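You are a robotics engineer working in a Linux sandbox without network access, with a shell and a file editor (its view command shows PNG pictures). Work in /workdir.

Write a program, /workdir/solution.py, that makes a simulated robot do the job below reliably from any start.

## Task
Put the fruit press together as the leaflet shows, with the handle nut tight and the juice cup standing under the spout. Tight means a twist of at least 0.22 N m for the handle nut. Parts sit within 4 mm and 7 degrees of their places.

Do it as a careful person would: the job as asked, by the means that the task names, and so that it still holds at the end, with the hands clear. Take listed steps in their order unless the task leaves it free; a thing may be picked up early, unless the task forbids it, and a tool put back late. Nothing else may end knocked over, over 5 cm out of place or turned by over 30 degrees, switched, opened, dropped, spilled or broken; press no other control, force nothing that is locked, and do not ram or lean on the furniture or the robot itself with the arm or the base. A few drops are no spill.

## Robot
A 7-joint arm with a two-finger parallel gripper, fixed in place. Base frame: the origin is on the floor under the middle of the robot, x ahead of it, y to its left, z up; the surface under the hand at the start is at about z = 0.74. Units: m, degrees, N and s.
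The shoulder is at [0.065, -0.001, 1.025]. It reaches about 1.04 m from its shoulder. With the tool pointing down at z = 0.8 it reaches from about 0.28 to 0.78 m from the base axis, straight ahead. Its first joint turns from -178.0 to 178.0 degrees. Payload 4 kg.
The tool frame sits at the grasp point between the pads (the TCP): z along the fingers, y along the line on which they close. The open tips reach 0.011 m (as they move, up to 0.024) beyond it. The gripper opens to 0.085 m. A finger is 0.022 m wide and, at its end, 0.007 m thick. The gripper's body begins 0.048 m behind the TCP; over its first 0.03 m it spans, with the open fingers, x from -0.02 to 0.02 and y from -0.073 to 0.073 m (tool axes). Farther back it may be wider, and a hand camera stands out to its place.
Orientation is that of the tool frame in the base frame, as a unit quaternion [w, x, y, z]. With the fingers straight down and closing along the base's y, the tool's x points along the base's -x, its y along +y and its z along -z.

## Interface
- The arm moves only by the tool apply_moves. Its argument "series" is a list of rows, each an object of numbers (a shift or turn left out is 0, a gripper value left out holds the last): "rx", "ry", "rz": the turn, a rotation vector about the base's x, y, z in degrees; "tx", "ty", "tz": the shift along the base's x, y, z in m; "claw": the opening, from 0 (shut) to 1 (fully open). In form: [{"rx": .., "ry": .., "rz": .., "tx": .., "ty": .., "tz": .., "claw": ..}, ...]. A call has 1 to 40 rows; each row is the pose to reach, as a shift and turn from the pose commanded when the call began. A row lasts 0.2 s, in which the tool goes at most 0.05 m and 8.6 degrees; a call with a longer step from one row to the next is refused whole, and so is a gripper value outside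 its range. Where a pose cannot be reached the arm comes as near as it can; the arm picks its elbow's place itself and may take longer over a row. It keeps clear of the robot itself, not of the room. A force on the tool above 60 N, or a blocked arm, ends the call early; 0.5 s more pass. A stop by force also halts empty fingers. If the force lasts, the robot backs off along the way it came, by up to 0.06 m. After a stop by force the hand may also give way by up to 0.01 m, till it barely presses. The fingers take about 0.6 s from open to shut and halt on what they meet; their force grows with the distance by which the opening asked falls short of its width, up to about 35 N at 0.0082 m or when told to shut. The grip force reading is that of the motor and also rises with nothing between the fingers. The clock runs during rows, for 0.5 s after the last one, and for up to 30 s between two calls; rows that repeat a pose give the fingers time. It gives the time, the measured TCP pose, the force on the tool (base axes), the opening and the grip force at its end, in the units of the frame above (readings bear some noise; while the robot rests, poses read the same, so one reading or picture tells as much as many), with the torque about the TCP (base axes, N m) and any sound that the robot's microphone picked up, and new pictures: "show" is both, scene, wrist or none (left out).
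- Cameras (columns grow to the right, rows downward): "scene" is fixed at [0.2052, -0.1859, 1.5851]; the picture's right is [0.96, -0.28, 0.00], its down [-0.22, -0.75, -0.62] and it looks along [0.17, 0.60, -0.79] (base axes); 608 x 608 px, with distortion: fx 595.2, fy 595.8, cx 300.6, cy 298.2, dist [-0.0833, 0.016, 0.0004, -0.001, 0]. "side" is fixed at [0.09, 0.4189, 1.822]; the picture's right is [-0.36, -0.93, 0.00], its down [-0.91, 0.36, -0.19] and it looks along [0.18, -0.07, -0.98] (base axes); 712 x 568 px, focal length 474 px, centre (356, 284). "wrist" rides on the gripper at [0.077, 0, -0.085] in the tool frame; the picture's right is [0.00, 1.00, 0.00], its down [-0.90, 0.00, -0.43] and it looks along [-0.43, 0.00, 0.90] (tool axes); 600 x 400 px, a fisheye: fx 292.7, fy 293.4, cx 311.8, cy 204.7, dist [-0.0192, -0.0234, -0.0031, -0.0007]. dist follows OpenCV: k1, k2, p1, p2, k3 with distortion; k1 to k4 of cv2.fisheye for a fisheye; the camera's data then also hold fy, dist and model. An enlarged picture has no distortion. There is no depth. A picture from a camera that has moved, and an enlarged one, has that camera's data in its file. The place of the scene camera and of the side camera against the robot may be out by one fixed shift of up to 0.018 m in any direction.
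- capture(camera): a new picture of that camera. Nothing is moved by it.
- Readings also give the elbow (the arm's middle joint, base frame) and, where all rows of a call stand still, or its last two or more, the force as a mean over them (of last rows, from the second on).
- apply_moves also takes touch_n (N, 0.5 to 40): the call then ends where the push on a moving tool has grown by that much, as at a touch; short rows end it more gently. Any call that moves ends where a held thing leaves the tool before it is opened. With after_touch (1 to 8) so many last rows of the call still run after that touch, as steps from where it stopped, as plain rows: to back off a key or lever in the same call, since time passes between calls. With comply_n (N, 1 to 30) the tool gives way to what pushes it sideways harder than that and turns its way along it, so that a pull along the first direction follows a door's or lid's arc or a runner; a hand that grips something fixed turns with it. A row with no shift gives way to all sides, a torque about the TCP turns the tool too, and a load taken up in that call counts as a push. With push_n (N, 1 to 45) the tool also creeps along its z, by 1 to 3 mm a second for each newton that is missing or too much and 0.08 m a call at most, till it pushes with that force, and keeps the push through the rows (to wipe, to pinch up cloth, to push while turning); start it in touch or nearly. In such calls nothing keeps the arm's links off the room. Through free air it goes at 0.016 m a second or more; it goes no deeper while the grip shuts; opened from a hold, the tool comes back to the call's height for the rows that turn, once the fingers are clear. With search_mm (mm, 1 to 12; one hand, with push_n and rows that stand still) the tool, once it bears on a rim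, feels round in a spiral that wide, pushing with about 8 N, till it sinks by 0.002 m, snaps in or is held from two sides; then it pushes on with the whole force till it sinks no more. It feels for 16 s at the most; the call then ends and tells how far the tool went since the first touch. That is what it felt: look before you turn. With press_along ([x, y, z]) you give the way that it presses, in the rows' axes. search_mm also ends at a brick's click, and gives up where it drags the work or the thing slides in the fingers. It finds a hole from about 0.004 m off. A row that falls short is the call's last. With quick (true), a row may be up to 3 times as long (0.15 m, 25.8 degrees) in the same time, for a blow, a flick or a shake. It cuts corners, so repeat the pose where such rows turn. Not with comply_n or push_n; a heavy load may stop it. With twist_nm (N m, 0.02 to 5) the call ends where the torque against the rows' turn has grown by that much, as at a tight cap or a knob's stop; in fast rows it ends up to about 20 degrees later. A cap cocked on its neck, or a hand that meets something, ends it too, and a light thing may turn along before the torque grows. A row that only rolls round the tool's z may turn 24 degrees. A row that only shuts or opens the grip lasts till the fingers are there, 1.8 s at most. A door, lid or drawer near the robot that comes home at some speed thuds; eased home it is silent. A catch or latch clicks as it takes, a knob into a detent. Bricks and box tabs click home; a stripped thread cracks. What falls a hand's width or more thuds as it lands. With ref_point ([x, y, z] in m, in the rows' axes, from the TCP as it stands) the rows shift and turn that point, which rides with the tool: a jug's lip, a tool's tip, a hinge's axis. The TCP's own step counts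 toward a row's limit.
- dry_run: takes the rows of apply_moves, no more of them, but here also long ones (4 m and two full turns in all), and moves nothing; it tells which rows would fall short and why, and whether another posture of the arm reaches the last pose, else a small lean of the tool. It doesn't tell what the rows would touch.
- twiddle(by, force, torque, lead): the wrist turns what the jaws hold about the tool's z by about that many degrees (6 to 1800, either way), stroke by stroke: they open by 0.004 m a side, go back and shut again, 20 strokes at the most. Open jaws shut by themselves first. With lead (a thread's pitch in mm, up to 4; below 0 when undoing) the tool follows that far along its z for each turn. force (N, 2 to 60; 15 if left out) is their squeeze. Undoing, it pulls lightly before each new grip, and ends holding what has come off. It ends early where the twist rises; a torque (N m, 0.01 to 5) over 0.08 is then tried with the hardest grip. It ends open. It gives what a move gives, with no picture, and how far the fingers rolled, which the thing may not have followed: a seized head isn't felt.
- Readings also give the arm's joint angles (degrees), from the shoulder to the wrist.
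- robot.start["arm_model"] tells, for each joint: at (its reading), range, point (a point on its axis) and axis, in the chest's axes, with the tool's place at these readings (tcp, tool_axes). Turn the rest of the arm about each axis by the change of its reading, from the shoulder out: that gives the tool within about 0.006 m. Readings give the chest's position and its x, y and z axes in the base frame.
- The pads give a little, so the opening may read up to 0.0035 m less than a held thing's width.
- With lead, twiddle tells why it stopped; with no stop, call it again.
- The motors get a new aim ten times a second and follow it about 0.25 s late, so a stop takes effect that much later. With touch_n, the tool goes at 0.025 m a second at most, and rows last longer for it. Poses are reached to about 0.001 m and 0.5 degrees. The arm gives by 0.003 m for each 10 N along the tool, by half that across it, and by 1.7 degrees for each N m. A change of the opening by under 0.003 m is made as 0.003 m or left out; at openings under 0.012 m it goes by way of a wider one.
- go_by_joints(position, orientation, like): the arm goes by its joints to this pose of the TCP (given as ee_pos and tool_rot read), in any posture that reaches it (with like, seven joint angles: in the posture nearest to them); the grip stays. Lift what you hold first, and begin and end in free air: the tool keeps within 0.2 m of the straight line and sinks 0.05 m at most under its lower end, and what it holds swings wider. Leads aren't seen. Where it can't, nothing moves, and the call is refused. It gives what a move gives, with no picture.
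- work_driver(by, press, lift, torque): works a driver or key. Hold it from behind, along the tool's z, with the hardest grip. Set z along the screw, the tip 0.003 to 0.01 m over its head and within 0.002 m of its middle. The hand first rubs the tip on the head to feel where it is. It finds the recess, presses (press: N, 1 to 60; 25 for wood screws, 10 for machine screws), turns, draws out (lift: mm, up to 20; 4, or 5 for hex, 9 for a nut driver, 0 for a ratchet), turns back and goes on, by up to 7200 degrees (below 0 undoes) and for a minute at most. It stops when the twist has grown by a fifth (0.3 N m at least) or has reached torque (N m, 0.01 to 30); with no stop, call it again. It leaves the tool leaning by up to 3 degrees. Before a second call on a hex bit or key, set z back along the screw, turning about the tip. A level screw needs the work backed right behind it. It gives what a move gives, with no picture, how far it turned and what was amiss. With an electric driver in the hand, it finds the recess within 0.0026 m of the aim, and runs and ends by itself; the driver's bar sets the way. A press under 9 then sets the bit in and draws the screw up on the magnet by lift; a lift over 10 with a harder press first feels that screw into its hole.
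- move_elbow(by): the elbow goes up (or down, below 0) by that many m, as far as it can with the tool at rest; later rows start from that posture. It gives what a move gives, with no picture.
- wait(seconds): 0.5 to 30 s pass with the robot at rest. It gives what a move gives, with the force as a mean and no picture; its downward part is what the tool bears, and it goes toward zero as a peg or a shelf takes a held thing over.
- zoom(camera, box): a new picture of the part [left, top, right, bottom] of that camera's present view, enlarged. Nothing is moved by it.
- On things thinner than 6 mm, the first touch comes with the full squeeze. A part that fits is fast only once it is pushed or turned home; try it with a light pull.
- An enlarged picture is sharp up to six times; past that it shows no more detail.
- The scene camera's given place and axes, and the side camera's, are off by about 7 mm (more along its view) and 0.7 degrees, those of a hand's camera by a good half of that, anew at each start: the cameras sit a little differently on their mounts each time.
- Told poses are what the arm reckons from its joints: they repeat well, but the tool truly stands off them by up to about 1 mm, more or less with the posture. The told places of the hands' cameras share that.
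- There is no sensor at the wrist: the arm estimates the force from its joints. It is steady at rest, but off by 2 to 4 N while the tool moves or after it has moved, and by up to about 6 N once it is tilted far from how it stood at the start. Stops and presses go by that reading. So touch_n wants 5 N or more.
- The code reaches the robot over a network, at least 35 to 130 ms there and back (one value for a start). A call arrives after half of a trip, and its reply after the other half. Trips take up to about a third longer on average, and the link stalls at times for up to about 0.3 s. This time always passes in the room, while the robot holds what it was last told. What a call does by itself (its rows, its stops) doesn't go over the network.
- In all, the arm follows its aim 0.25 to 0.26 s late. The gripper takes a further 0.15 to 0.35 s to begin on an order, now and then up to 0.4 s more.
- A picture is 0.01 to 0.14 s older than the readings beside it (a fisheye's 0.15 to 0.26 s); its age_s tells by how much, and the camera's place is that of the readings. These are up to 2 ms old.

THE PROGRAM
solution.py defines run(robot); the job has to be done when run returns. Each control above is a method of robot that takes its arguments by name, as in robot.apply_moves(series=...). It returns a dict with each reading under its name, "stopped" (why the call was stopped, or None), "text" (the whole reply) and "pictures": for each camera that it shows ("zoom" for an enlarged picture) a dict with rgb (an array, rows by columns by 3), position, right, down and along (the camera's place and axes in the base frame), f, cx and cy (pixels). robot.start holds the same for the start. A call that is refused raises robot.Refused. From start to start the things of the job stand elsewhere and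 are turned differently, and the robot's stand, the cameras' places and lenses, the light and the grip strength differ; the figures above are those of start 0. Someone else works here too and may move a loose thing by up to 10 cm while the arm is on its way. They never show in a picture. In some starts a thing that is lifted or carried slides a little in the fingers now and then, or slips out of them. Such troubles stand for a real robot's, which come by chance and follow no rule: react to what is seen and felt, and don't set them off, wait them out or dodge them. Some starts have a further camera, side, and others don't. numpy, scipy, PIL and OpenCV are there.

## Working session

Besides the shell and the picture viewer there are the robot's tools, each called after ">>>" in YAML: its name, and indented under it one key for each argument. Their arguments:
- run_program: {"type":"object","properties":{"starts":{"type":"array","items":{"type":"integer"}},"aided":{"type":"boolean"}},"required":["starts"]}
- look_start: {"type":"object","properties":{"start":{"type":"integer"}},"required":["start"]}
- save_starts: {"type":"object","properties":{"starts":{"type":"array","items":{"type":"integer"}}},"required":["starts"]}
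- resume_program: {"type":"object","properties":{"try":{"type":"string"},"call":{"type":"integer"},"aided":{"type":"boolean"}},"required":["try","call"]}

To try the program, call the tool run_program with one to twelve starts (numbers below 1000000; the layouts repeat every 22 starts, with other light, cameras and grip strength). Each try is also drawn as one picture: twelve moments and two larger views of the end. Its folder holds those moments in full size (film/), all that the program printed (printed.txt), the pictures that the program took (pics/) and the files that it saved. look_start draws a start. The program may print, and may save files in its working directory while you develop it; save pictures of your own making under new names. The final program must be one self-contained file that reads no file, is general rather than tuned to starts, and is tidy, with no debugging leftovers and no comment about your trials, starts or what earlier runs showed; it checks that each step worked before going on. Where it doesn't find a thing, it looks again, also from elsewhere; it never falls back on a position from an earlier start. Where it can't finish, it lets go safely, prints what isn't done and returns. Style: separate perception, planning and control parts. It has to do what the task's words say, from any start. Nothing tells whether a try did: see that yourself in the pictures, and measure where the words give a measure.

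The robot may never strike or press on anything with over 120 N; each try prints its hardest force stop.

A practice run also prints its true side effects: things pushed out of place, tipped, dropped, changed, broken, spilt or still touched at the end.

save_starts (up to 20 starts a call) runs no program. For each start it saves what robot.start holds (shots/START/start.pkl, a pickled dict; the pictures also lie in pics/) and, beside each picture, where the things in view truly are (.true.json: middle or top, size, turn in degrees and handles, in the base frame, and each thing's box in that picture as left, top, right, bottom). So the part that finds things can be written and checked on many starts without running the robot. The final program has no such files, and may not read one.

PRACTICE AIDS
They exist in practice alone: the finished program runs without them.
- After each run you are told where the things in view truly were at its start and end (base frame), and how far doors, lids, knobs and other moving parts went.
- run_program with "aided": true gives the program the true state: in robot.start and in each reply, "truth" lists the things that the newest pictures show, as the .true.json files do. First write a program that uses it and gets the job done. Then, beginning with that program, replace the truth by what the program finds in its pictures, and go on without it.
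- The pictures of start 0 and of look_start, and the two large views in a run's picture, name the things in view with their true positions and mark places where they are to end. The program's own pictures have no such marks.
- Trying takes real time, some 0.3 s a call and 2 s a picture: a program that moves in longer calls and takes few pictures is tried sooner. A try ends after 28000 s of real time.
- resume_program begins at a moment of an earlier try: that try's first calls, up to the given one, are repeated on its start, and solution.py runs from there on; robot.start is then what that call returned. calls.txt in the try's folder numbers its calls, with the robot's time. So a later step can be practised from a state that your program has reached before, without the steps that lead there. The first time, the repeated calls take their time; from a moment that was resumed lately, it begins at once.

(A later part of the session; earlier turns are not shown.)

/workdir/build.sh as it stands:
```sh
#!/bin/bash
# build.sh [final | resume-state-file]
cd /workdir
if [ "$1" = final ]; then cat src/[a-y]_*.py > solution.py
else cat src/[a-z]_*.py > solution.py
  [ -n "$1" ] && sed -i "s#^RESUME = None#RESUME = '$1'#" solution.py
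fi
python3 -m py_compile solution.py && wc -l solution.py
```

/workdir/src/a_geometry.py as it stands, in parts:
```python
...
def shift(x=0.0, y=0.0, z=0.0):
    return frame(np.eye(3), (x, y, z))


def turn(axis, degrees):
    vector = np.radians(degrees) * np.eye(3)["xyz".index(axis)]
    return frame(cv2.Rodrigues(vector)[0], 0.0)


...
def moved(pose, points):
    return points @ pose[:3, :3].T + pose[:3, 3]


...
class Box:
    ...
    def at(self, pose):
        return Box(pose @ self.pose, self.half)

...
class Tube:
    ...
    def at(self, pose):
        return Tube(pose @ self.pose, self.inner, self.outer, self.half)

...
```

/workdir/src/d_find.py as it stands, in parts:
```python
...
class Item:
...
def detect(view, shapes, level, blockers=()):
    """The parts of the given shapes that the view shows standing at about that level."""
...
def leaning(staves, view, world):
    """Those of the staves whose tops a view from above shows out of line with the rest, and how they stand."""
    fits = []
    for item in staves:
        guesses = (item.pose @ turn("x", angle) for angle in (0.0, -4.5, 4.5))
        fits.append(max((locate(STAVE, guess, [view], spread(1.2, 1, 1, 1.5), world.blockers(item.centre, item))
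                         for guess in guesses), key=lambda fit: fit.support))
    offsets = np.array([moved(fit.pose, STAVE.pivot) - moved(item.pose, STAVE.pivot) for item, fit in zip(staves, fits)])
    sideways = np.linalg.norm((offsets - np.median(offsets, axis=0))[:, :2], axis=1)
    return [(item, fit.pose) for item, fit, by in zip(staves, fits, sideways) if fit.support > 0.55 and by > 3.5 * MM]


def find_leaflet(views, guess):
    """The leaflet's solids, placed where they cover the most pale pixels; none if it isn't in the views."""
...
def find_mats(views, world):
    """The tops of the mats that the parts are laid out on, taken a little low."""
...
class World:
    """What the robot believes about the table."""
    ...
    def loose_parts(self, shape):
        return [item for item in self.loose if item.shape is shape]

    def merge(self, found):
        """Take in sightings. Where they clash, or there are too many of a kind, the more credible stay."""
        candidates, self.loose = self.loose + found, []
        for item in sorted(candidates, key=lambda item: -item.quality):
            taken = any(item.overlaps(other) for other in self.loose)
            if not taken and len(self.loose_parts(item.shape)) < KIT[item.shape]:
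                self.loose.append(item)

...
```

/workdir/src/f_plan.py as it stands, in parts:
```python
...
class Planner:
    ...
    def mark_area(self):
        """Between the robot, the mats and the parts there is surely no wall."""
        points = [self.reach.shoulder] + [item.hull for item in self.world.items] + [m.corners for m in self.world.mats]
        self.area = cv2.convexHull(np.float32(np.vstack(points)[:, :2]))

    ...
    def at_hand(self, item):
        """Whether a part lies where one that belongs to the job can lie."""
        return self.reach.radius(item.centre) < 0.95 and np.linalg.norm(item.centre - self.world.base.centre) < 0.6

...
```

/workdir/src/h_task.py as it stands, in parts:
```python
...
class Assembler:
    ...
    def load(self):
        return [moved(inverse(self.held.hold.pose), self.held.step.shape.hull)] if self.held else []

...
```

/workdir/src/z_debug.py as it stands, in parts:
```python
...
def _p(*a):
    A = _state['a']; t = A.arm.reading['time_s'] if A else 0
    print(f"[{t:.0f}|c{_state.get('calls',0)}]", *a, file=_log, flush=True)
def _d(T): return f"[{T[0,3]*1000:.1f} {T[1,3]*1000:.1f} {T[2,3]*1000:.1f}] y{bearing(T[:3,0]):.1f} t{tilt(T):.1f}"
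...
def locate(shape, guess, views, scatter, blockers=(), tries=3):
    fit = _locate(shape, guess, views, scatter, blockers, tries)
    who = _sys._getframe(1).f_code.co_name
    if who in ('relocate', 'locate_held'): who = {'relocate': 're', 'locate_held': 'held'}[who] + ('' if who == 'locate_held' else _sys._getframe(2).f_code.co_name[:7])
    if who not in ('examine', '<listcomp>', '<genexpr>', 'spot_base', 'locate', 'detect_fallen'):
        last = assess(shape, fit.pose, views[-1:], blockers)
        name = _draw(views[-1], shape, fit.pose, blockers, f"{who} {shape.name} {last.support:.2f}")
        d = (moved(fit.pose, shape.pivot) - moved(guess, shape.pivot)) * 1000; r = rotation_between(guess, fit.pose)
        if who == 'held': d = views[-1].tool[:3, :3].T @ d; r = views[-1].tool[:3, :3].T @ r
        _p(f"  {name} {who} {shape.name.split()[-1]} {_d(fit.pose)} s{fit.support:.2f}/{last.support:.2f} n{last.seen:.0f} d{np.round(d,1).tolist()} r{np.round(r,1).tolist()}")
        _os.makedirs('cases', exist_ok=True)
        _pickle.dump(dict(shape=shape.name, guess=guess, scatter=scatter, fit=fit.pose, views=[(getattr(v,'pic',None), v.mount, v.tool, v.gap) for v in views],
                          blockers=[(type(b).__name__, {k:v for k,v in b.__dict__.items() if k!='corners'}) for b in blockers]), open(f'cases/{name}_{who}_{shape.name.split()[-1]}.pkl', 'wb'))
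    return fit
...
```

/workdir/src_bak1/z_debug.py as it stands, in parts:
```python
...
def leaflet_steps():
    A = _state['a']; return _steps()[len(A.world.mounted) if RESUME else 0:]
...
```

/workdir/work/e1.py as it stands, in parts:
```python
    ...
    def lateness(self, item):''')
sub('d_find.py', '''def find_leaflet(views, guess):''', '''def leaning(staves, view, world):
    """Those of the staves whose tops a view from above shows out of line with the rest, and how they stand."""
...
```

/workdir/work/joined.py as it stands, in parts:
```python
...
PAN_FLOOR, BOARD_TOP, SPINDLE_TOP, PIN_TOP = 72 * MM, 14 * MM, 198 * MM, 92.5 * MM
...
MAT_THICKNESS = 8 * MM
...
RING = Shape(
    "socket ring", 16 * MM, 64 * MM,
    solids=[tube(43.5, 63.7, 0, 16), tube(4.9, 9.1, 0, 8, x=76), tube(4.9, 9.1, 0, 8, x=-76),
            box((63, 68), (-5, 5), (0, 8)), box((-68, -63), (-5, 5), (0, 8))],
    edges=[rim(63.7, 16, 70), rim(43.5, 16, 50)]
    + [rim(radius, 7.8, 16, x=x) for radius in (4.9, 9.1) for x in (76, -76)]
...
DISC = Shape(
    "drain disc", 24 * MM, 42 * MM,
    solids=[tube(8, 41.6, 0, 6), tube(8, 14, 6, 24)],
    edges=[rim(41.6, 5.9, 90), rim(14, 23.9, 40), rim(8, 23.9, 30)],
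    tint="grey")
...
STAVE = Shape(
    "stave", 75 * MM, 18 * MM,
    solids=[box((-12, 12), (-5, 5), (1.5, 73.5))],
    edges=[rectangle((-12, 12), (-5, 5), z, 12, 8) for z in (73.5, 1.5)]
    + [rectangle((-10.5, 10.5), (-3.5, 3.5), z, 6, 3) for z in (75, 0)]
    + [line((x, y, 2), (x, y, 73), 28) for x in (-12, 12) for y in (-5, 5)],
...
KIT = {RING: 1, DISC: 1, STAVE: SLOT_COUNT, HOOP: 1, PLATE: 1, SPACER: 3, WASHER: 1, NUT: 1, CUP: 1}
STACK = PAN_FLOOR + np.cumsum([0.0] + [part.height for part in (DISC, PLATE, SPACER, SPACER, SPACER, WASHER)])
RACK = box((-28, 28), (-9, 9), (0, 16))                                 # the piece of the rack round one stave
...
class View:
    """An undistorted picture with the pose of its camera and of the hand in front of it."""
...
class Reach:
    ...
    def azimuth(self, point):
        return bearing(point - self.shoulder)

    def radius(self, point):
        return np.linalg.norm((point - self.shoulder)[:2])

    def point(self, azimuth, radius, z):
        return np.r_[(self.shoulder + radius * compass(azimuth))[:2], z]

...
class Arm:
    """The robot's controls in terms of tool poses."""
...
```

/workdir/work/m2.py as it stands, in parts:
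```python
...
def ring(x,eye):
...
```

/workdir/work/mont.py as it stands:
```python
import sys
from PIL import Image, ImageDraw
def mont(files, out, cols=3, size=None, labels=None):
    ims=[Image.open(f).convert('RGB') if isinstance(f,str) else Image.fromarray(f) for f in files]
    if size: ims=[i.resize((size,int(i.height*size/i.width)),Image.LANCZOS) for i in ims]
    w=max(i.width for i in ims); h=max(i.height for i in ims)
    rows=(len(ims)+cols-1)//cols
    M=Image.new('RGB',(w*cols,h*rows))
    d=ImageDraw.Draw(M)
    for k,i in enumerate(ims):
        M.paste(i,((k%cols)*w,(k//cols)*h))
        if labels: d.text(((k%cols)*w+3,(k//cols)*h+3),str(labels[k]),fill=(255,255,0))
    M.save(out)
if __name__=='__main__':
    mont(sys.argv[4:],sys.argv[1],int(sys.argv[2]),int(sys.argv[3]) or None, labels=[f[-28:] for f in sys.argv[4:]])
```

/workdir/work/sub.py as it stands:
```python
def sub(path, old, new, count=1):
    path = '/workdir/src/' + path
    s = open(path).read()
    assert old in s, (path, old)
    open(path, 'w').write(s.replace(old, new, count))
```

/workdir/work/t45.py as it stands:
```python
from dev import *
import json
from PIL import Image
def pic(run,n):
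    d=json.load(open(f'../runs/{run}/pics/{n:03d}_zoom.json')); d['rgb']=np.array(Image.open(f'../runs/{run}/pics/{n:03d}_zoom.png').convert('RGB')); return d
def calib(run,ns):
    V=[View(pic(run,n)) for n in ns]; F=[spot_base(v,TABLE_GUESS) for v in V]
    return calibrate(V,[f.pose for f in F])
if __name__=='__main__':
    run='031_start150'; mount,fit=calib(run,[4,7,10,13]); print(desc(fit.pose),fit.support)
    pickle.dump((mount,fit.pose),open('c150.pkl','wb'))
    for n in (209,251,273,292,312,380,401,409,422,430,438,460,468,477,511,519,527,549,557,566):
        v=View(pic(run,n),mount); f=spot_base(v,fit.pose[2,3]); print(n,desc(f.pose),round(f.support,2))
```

View /workdir/work/m.png

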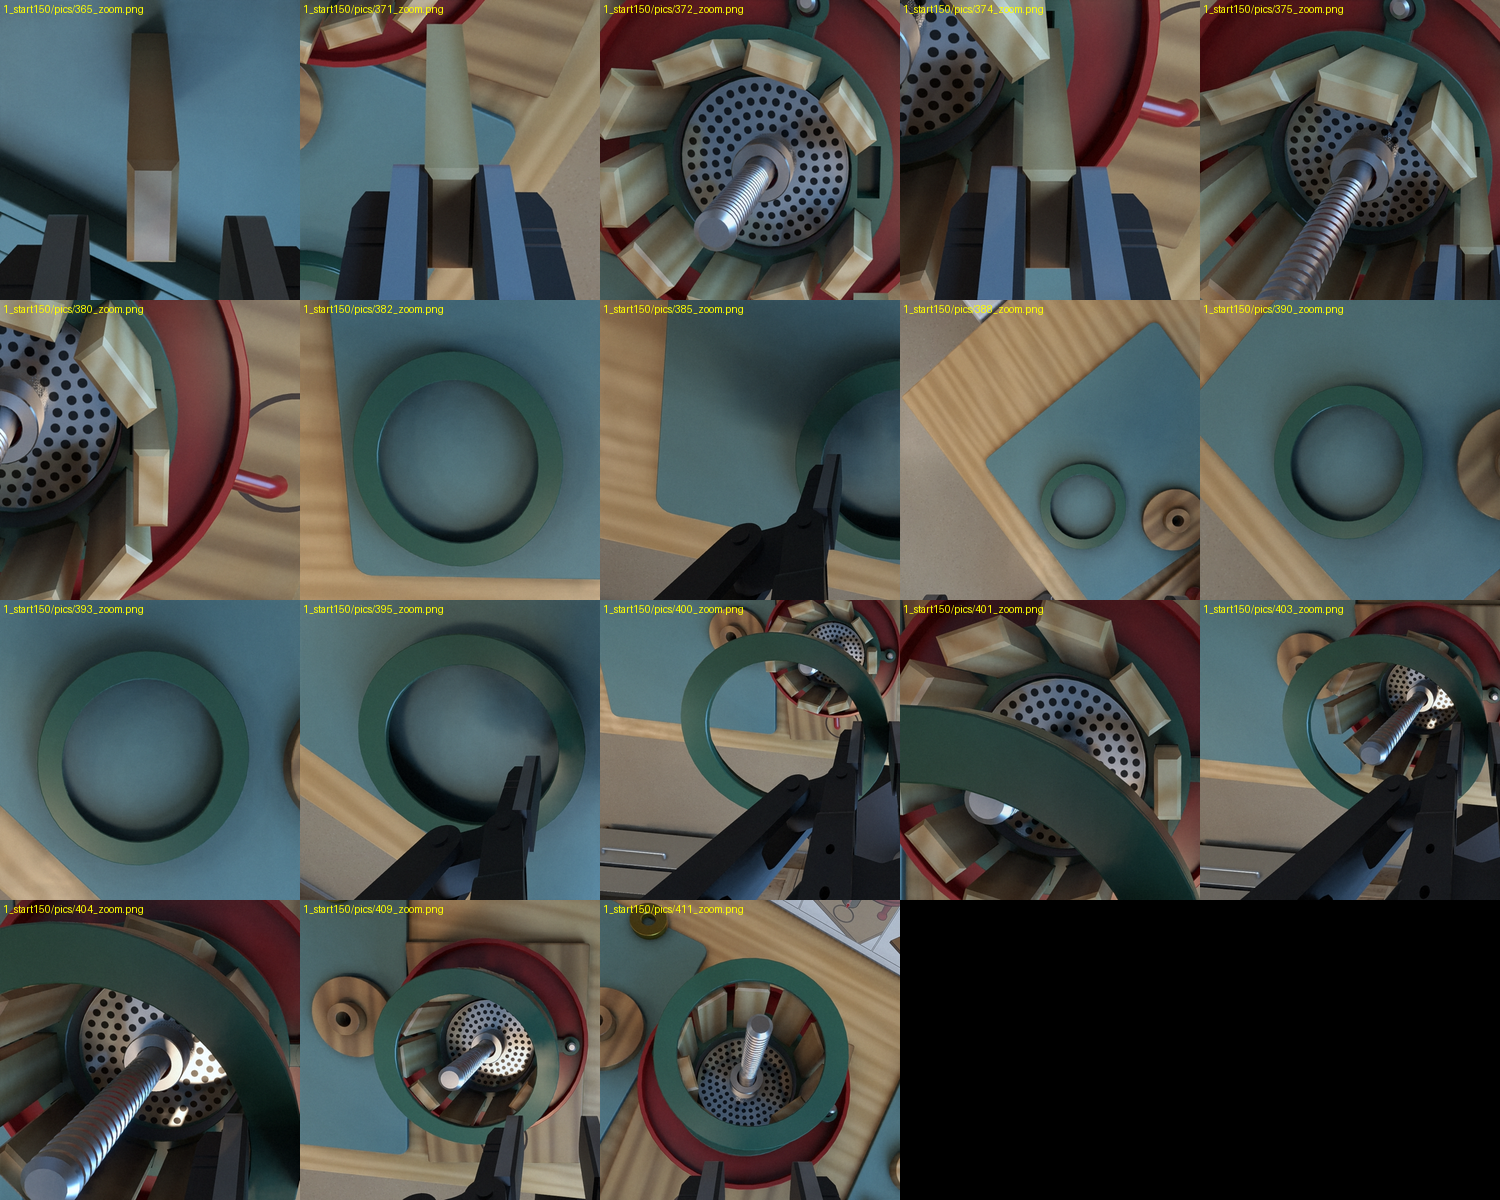

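>>> save_starts:
  starts: [150]

```text
shots/150: start.pkl, pics/000_scene.true.json, pics/000_wrist.true.json, pics/000_side.true.json
```

```bash
cd /workdir; python3 - <<'EOF'
import sys; sys.path.insert(0,'work'); import os; os.chdir('work')
from sub import sub
sub('d_find.py','''    offsets = np.array([moved(fit.pose, STAVE.pivot) - moved(item.pose, STAVE.pivot) for item, fit in zip(staves, fits)])
''','''    offsets = np.array([moved(fit.pose - item.pose, STAVE.pivot) for item, fit in zip(staves, fits)])
''')
EOF
grep -n "^def moved(" -A4 src/a_geometry.py; cat work/dev.py; ./build.sh; cd work; cat > t50.py <<'EOF'
from t45 import *
import glob
run='031_start150'; mount,base0=pickle.load(open('c150.pkl','rb'))
start=pickle.load(open('../shots/150/start.pkl','rb'))
class R: pass
r=R(); r.start=start; A=Arm(r); reach=A.reach
ns=sorted(int(f.split('/')[-1][:3]) for f in glob.glob(f'../runs/{run}/pics/*_zoom.png')); ns=[n for n in ns if n>13][:8]; print(ns)
W=World(base0); P=Planner(W,reach); views=[View(pic(run,n),mount) for n in ns]
for v in views: W.merge([i for i in detect(v,KIT,W.table+.75*MAT_THICKNESS,W.base.solids) if P.at_hand(i)])
c=W.base.centre; guess=shift(*reach.point(reach.azimuth(c),reach.radius(c)+.2,W.table))@turn('z',reach.azimuth(c))
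W.leaflet,W.mats=find_leaflet(views,guess),find_mats(views,W); W.rack=[RACK.at(i.pose) for i in W.loose_parts(STAVE)]; P.mark_area()
print([i.shape.name for i in W.loose])
W.loose=[i for i in W.loose if i.shape not in (STAVE,RING,DISC)]
base=shift(.2419,.4828,W.table)@turn('z',-38.2); W.base.pose=base; ring=base@shift(z=PAN_FLOOR)
W.mounted=[Item(RING,ring),Item(DISC,base@shift(z=STACK[0]))]+[Item(STAVE,ring@s.seats[0]) for s in leaflet_steps() if s.shape is STAVE]
it=lambda L:[(i.shape.name,i.pose,i.quality) for i in L]
pickle.dump(dict(call=331,mount=mount,seat=A.seat,lens=A.lens,reach=reach.__dict__,table=W.table,base=base,mounted=it(W.mounted),loose=it(W.loose),mats=[(b.pose,b.half) for b in W.mats],fixtures=[(b.pose,b.half) for b in W.rack+W.leaflet],area=P.area),open('s150_12.pkl','wb'))
EOF
python3 t50.py; cd ..; cat >> src/z_debug.py <<'EOF'
_leaning = leaning
def leaning(staves, view, world):
    r = _leaning(staves, view, world); _p('  leaning', [_d(p) for _, p in r]); return r
EOF
sed -i "s/if who not in ('examine', '<listcomp>', '<genexpr>', 'spot_base', 'locate', 'detect_fallen'):/if who == '<genexpr>' and _sys._getframe(2).f_code.co_name == 'leaning': who = 'lean'\n    if who not in ('examine', '<listcomp>', '<genexpr>', 'spot_base', 'locate', 'detect_fallen'):/" src/z_debug.py; ./build.sh /workdir/work/s150_12.pkl
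```

```text
50:def moved(pose, points):
51-    return points @ pose[:3, :3].T + pose[:3, 3]
52-
53-
54-def raised(pose, height):
"""loads the source parts into one namespace for offline tests"""
import glob,sys,pickle,time
sys.path.insert(0,'/workdir/work')
import types
S=types.ModuleType('S'); sys.modules['S']=S
exec(compile(''.join(open(f).read() for f in sorted(glob.glob('/workdir/src/[a-y]_*.py'))),'/workdir/work/joined.py','exec'),S.__dict__)
open('/workdir/work/joined.py','w').write(''.join(open(f).read() for f in sorted(glob.glob('/workdir/src/[a-y]_*.py'))))
globals().update({k:v for k,v in S.__dict__.items() if not k.startswith('__')})
from mont import mont
np.set_printoptions(precision=4,suppress=True,linewidth=160)
def rgb_of(view): return (np.clip(cv2.cvtColor(view.lab,cv2.COLOR_Lab2RGB),0,1)*255).astype('u1')
def overlay(view,items,blockers=(),im=None):
    im=rgb_of(view) if im is None else im
    for shape,pose in items:
        m=match(shape,pose,view,blockers,2.0); r=misfit(view,m,pose)
        for u,w,e in zip(view.project(moved(pose,m[0])),m[3],r):
            cv2.circle(im,(int(u[0]*8),int(u[1]*8)),9,(255,255,0) if w>.4 and abs(e)<1.3 else (255,0,255),-1,cv2.LINE_AA,3)
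    return im
def desc(T): return f"[{T[0,3]*1000:.1f} {T[1,3]*1000:.1f} {T[2,3]*1000:.1f}] yaw {bearing(T[:3,0]):.1f} tilt {angle_between(T[:3,2],UP):.1f}"
2431 solution.py
[16, 19, 22, 25, 28, 31, 34, 37]
['drain disc', 'juice cup', 'top hoop', 'socket ring', 'pressing plate', 'washer', 'stave', 'spacer block', 'spacer block', 'spacer block', 'stave', 'stave', 'stave', 'stave', 'stave', 'stave', 'stave', 'handle nut', 'stave', 'stave']
2435 solution.py
```

>>> resume_program:
  try: "031_start150"
  call: 331

```text
start 150: the program ran to its end; ended at 1820 s after 384 calls; force stops 0; side effects: none; picture: runs/037_start150/film.png
truly, at the start (base frame, m): press base middle [0.239, 0.45, 0.839], turned -43.0 degrees; socket ring middle [0.078, 0.789, 0.756], turned -122.0 degrees; top hoop middle [-0.064, 0.651, 0.756], turned 135.0 degrees; stave middle [0.289, 0.27, 0.785], turned -47.0 degrees; stave middle [0.326, 0.23, 0.785], turned -47.0 degrees; stave middle [0.364, 0.189, 0.785], turned -47.0 degrees; stave middle [0.401, 0.149, 0.785], turned -47.0 degrees; stave middle [0.438, 0.109, 0.785], turned -47.0 degrees; stave middle [0.336, 0.314, 0.785], turned -47.0 degrees; stave middle [0.374, 0.274, 0.785], turned -47.0 degrees; stave middle [0.411, 0.233, 0.785], turned -47.0 degrees; stave middle [0.449, 0.193, 0.785], turned -47.0 degrees; stave middle [0.486, 0.153, 0.785], turned -47.0 degrees; drain disc middle [0.035, 0.523, 0.76], turned 135.0 degrees; pressing plate middle [0.127, 0.601, 0.762], turned 135.0 degrees; spacer block middle [0.389, 0.351, 0.756], turned -138.0 degrees
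truly, at the end (base frame, m): press base middle [0.223, 0.458, 0.839], turned -38.0 degrees; socket ring middle [0.111, 0.593, 0.763], turned 105.0 degrees; top hoop middle [-0.064, 0.651, 0.756], turned 135.0 degrees; stave middle [0.098, 0.616, 0.753], turned 146.0 degrees; stave middle [0.097, 0.637, 0.799], turned -165.0 degrees; stave middle [0.072, 0.621, 0.796], turned -129.0 degrees; stave middle [0.11, 0.42, 0.759], turned 106.0 degrees; stave middle [0.058, 0.593, 0.793], turned 87.0 degrees; stave middle [0.122, 0.582, 0.764], turned -4.0 degrees; stave middle [0.023, 0.527, 0.785], turned 90.0 degrees; stave middle [0.152, 0.555, 0.794], turned 51.0 degrees; stave middle [0.063, 0.561, 0.79], turned -57.0 degrees; stave middle [0.089, 0.539, 0.789], turned -21.0 degrees; drain disc middle [0.243, 0.484, 0.824], turned 137.0 degrees; pressing plate middle [0.197, 0.657, 0.762], turned 134.0 degrees; spacer block middle [0.389, 0.351, 0.756], turned -138.0 degrees
A stave leans in its slot and is set anew.
Trying again: it isn't clear how the stave sits in the hand.
Trying again: the stave slipped out of the hand.
Trying again: the arm stopped in row 3: the held thing left the tool; the commanded pose is now the measured one.
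Trying again: the stave isn't where it was seen.
Trying again: the fingers didn't close on the stave.
Trying again: the fingers met something on the way down to the stave.
Trying again: the stave isn't where it was seen.
Trying again: the stave isn't where it was seen.
Trying again: the fingers met something on the way down to the stave.
Trying again: the fingers didn't close on the stave.
Trying again: the stave isn't where it was seen.
Trying again: the stave couldn't be lined up.
Trying again: the stave couldn't be lined up.
Trying again: the stave couldn't be lined up.
Trying again: the stave couldn't be lined up.
Trying again: the stave slipped out of the hand.
Trying again: the stave couldn't be lined up.
Trying again: the stave couldn't be lined up.
Stopped: the stave couldn't be put in its place.
Not done: top hoop, pressing plate, spacer block, spacer block, spacer block, washer, handle nut, juice cup
```

```bash
cd /workdir; grep -v " lean stave" runs/037_start150/log.txt | head -24 | cut -c1-260; grep " lean stave" runs/037_start150/log.txt | head -30 | cut -c1-140; head -22 runs/037_start150/track.txt | grep -v look | cut -c1-170; python3 work/mont.py work/m.png 4 420 $(ls runs/037_start150/fits/*.jpg | head -4) $(ls runs/037_start150/pics/*_zoom.png | sed -n 5,8p)
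```

```text
[880|c332] STEP 12 top hoop
[880|c332]   > find_moved_press
[884|c335]   leaning ['[283.8 510.2 818.2] y123.7 t6.1', '[188.4 483.4 818.5] y-92.2 t6.3']
[884|c335] STEP 11 stave
[895|c337]   v002 rerefit stave [290.9 515.5 818.1] y124.0 t0.2 s0.63/0.63 n94 d[4.0, 3.3, 0.1] r[-0.1, 0.2, 0.3]
[895|c337]   v002 rerefit stave [283.8 512.0 819.0] y123.9 t6.4 s0.90/0.90 n81 d[0.8, 1.3, 0.7] r[0.5, 0.7, 0.2]
[898|c339]   v003 rerefit stave [291.1 515.8 817.7] y123.8 t0.3 s0.57/0.57 n107 d[3.8, 2.1, -1.1] r[-0.2, 0.2, -0.1]
[898|c339]   v003 rerefit stave [284.3 511.6 818.2] y123.5 t6.5 s0.90/0.90 n91 d[0.2, 0.3, -0.8] r[-0.6, -0.2, -0.4]
[898|c339]   plan L10+ w10 dep7 d0 c1.7 tw 0.0 q [52, 41, -11, 70, -5, 70, 64]
[903|c341]   gripped gap 10.0 force 41.9 F[-0.1, 0.3, -0.8]
[907|c344]   v004 held stave [306.4 475.9 967.5] y123.8 t4.2 s0.40/0.40 n75 d[-0.1, -0.4, 0.7] r[0.1, 4.1, -0.5]
[907|c344]   v004 held stave [308.2 474.0 964.5] y124.1 t3.5 s0.42/0.42 n74 d[-2.3, -0.2, 3.2] r[-0.0, 3.5, -0.8]
[907|c344]   X look_at_seat it isn't clear how the stave sits in the hand
[907|c344]   > set_aside
[911|c346]   v005 held stave [24.2 476.3 969.0] y90.2 t7.1 s0.41/0.41 n67 d[0.4, -0.4, -0.2] r[-0.5, 7.4, -0.4]
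[911|c346]   v005 held stave [24.2 433.7 978.7] y87.7 t22.1 s0.51/0.51 n41 d[-4.6, 0.7, -5.9] r[-0.5, -21.7, 1.9]
[911|c347]   ! apply_moves {} contact_force: [-0.2, 0.8, -2.4] | finger_gap: 0.0 | joint angles: [91.9, 20.6, -3.9, 115.5, 12.9, 13.8, -14.6] | heard: thud, thud | stopped in row 8: the held thing left the tool; the commanded pose is now the measured one
[914|c347]   X move the stave slipped out of the hand
[914|c347]   > search
[919|c350]   v006 fallen #1 x1 stave 5s ['[-30.1 529.6 755.4] y134.4 t96.0 q0.77', '[14.0 477.0 757.1] y173.5 t83.3 q0.78', '[-38.4 579.7 772.8] y-21.7 t111.7 q0.47', '[-47.7 536.0 757.5] y93.3 t8.3 q0.63', '[72.3 407.2 762.3] y107.5 t86.0 q0.60']
[926|c352]   v007 fallen #2 x2 stave 7s ['[18.2 480.0 781.4] y-179.7 t109.1 q1.05', '[24.7 581.7 757.3] y-45.7 t88.4 q0.45']
[926|c352]   confirm True [-30.1 529.6 755.4] y134.4 t96.0 -> [18.2 480.0 781.4] y-179.7 t109.1 q1.05
[938|c354]   v008 rerefit stave [18.5 549.1 775.4] y-0.2 t90.0 s0.42/0.42 n148 d[-1.6, -3.7, 6.3] r[-0.0, -0.0, 2.2]
[938|c354]   v008 rerefit stave [24.9 550.2 755.9] y-0.4 t69.4 s0.76/0.76 n159 d[-0.1, 0.3, 0.9] r[-1.3, 1.7, -1.0]
[884|c335]   v001 lean stave [281.1 449.5 817.8] y52.5 t0.6 s0.86/0.86 n77 d[-0.2, -0.6, 1.6] r[-0.2, 0.6, 0.8]
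[884|c335]   v001 lean stave [284.4 447.5 816.0] y52.2 t9.0 s0.50/0.50 n62 d[-2.0, 0.7, -0.9] r[-2.9, -3.4, 0.4]
[884|c335]   v001 lean stave [280.1 449.8 817.6] y52.5 t1.3 s0.85/0.85 n77 d[-4.7, 2.9, 1.5] r[-2.7, -2.2, 0.8]
[884|c335]   v001 lean stave [292.8 480.2 817.8] y87.7 t0.1 s0.90/0.90 n73 d[-0.2, -0.1, 1.6] r[-0.1, 0.1, -0.0]
[884|c335]   v001 lean stave [296.8 479.3 818.1] y87.4 t4.2 s0.55/0.55 n69 d[4.2, -0.3, 1.9] r[-0.7, 0.4, -0.3]
[884|c335]   v001 lean stave [290.4 479.5 817.9] y87.6 t2.1 s0.86/0.86 n80 d[-6.0, 0.1, 1.8] r[-0.9, -2.5, -0.1]
[884|c335]   v001 lean stave [285.4 511.3 817.3] y124.2 t2.5 s0.45/0.45 n76 d[3.7, 1.6, 1.0] r[-1.3, 2.1, 0.5]
[884|c335]   v001 lean stave [287.8 512.6 816.8] y123.4 t5.1 s0.34/0.34 n66 d[2.4, 1.3, 0.5] r[-0.1, -0.8, -0.3]
[884|c335]   v001 lean stave [283.8 510.2 818.2] y123.7 t6.1 s0.91/0.91 n81 d[1.1, -0.1, 1.8] r[-0.9, 1.3, -0.0]
[884|c335]   v001 lean stave [258.8 530.8 818.0] y159.8 t0.2 s0.91/0.91 n73 d[-0.2, -0.4, 1.8] r[-0.1, 0.2, 0.0]
[884|c335]   v001 lean stave [259.2 532.0 817.7] y159.8 t1.8 s0.60/0.60 n70 d[1.4, 3.9, 1.7] r[-2.5, 1.1, 0.0]
[884|c335]   v001 lean stave [257.3 527.7 817.9] y160.3 t4.2 s0.52/0.52 n79 d[-1.6, -4.2, 1.7] r[0.4, 0.3, 0.6]
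[884|c335]   v001 lean stave [226.5 530.3 818.1] y-164.2 t1.4 s0.88/0.88 n79 d[-0.0, -0.7, 1.8] r[-1.3, 0.4, 0.1]
[884|c335]   v001 lean stave [226.3 533.4 818.0] y-164.3 t2.2 s0.57/0.57 n71 d[-1.3, 3.7, 1.9] r[-2.3, -0.4, -0.0]
[884|c335]   v001 lean stave [227.0 528.2 817.5] y-164.0 t4.3 s0.54/0.54 n85 d[1.1, -4.5, 1.3] r[0.0, 0.9, 0.2]
[884|c335]   v001 lean stave [199.9 513.4 818.1] y-128.2 t0.7 s0.91/0.91 n75 d[-0.3, -0.4, 1.8] r[-0.7, 0.0, 0.1]
[884|c335]   v001 lean stave [198.4 514.4 815.8] y-128.8 t7.3 s0.44/0.44 n63 d[1.3, -1.8, -0.9] r[1.0, 2.6, -0.6]
[884|c335]   v001 lean stave [200.2 513.1 817.8] y-128.2 t1.0 s0.89/0.89 n77 d[4.1, -4.0, 1.7] r[1.8, 3.4, 0.0]
[884|c335]   v001 lean stave [189.6 483.3 817.9] y-92.5 t2.0 s0.39/0.39 n69 d[2.8, -0.3, 1.6] r[-0.9, 1.8, -0.2]
[884|c335]   v001 lean stave [188.4 483.4 818.5] y-92.2 t6.3 s0.92/0.92 n63 d[1.4, -0.2, 2.0] r[-0.7, 1.8, 0.1]
[884|c335]   v001 lean stave [190.6 483.2 816.2] y-92.2 t3.7 s0.32/0.32 n81 d[2.6, -0.3, -0.0] r[-0.9, 1.0, 0.1]
[884|c335]   v001 lean stave [198.0 453.3 818.1] y-56.2 t0.2 s0.86/0.86 n70 d[-0.1, -0.2, 1.8] r[-0.1, -0.1, 0.1]
[884|c335]   v001 lean stave [196.7 452.6 815.5] y-56.2 t7.4 s0.38/0.38 n59 d[1.8, 0.9, -1.2] r[-1.6, 2.4, 0.1]
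[884|c335]   v001 lean stave [198.3 453.4 817.8] y-56.2 t0.4 s0.86/0.86 n68 d[4.6, 3.0, 1.7] r[-2.5, 3.4, 0.0]
[884|c335]   v001 lean stave [222.7 433.6 817.9] y-20.2 t0.2 s0.87/0.87 n70 d[-0.3, -0.4, 1.6] r[0.1, 0.1, 0.0]
[884|c335]   v001 lean stave [223.0 433.3 816.3] y-20.0 t6.4 s0.38/0.38 n61 d[0.5, 1.9, -0.2] r[-1.8, 0.5, 0.2]
[884|c335]   v001 lean stave [223.0 434.3 817.6] y-20.2 t0.7 s0.86/0.86 n69 d[1.7, 5.0, 1.6] r[-3.5, 1.4, 0.0]
[884|c335]   v001 lean stave [254.0 432.1 818.1] y15.9 t0.8 s0.87/0.87 n73 d[-0.3, -0.4, 1.8] r[0.0, 0.8, 0.1]
[884|c335]   v001 lean stave [253.2 432.3 815.0] y15.6 t5.8 s0.41/0.41 n62 d[-0.7, 1.7, -1.5] r[-1.5, 1.0, -0.1]
[884|c335]   v001 lean stave [253.3 433.7 817.9] y15.9 t1.8 s0.85/0.85 n77 d[-1.8, 5.1, 1.8] r[-3.0, 0.1, 0.2]
c333 move/g/travel n2 e[0.0, -0.2, 0.0] r[-0.09, -0.23, 0.0]  F[-0.1, 0.6, 0.1] q[66, 8, -4, 89, 1, 68, -1]
c336 move/g/travel n3 e[0.3, -0.1, -0.1] r[0.03, 0.04, 0.22]  F[-0.6, -0.1, -0.4] q[52, 39, -11, 62, -5, 81, 64]
c338 move/g/approach n4 e[0.4, -0.3, 0.3] r[-0.11, -0.27, -0.02]  F[0.5, -0.4, 0.3] q[52, 41, -11, 70, -5, 70, 64]
c340 feel/g/grip n5 e[0.8, 0.5, -0.0] r[-0.02, 0.18, -0.19]  F[0.1, 0.2, -0.8] q[53, 43, -11, 71, -5, 68, 63]
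c341 set_gap/grip/g n6 e[0.6, 0.4, -0.0] r[-0.02, 0.15, -0.16]  F[-0.1, 0.3, -0.8] q[53, 43, -11, 71, -5, 68, 63]
c342 move/g/rise n7 e[-0.4, 0.2, -0.7] r[0.21, -0.11, 0.08]  F[0.1, 0.9, -3.6] q[54, 38, -10, 52, -6, 91, 60]
c343 move/g/travel n8 e[0.0, -0.5, 0.2] r[-0.16, 0.32, -0.18]  F[-1.2, -0.6, -3.8] q[50, 29, -10, 67, -4, 81, 65]
c345 move/g/travel n9 e[-0.0, 0.0, 0.5] r[-0.21, -0.32, -0.11]  F[-0.3, 0.6, -4.7] q[86, 15, -12, 87, 5, 68, -8]
c347 move/g/set_aside n1 e[-0.4, -3.2, 9.3] r[-1.34, -0.1, -0.09] STOP F[-0.2, 0.8, -2.4] q[92, 21, -4, 116, 13, 14, -15]
c348 move/g/rise n2 e[0.8, -0.5, 0.3] r[-0.08, -0.08, -0.02]  F[0.0, 1.1, -1.8] q[84, 14, -13, 108, 12, 27, -13]
c349 move/g/travel n3 e[-0.3, 0.3, 0.2] r[-0.01, -0.09, 0.32]  F[-0.1, 1.5, -2.6] q[74, 9, -17, 89, -1, 67, 0]
c351 move/g/travel n4 e[-0.3, -0.1, -0.5] r[0.11, 0.17, -0.18]  F[-1.0, -1.7, -1.0] q[95, 33, -20, 74, 22, 74, -14]
c353 move/g/travel n5 e[0.3, -0.0, -0.1] r[0.09, 0.21, 0.03]  F[-0.2, 1.5, -0.2] q[77, 25, -56, 101, 48, 67, -57]
```

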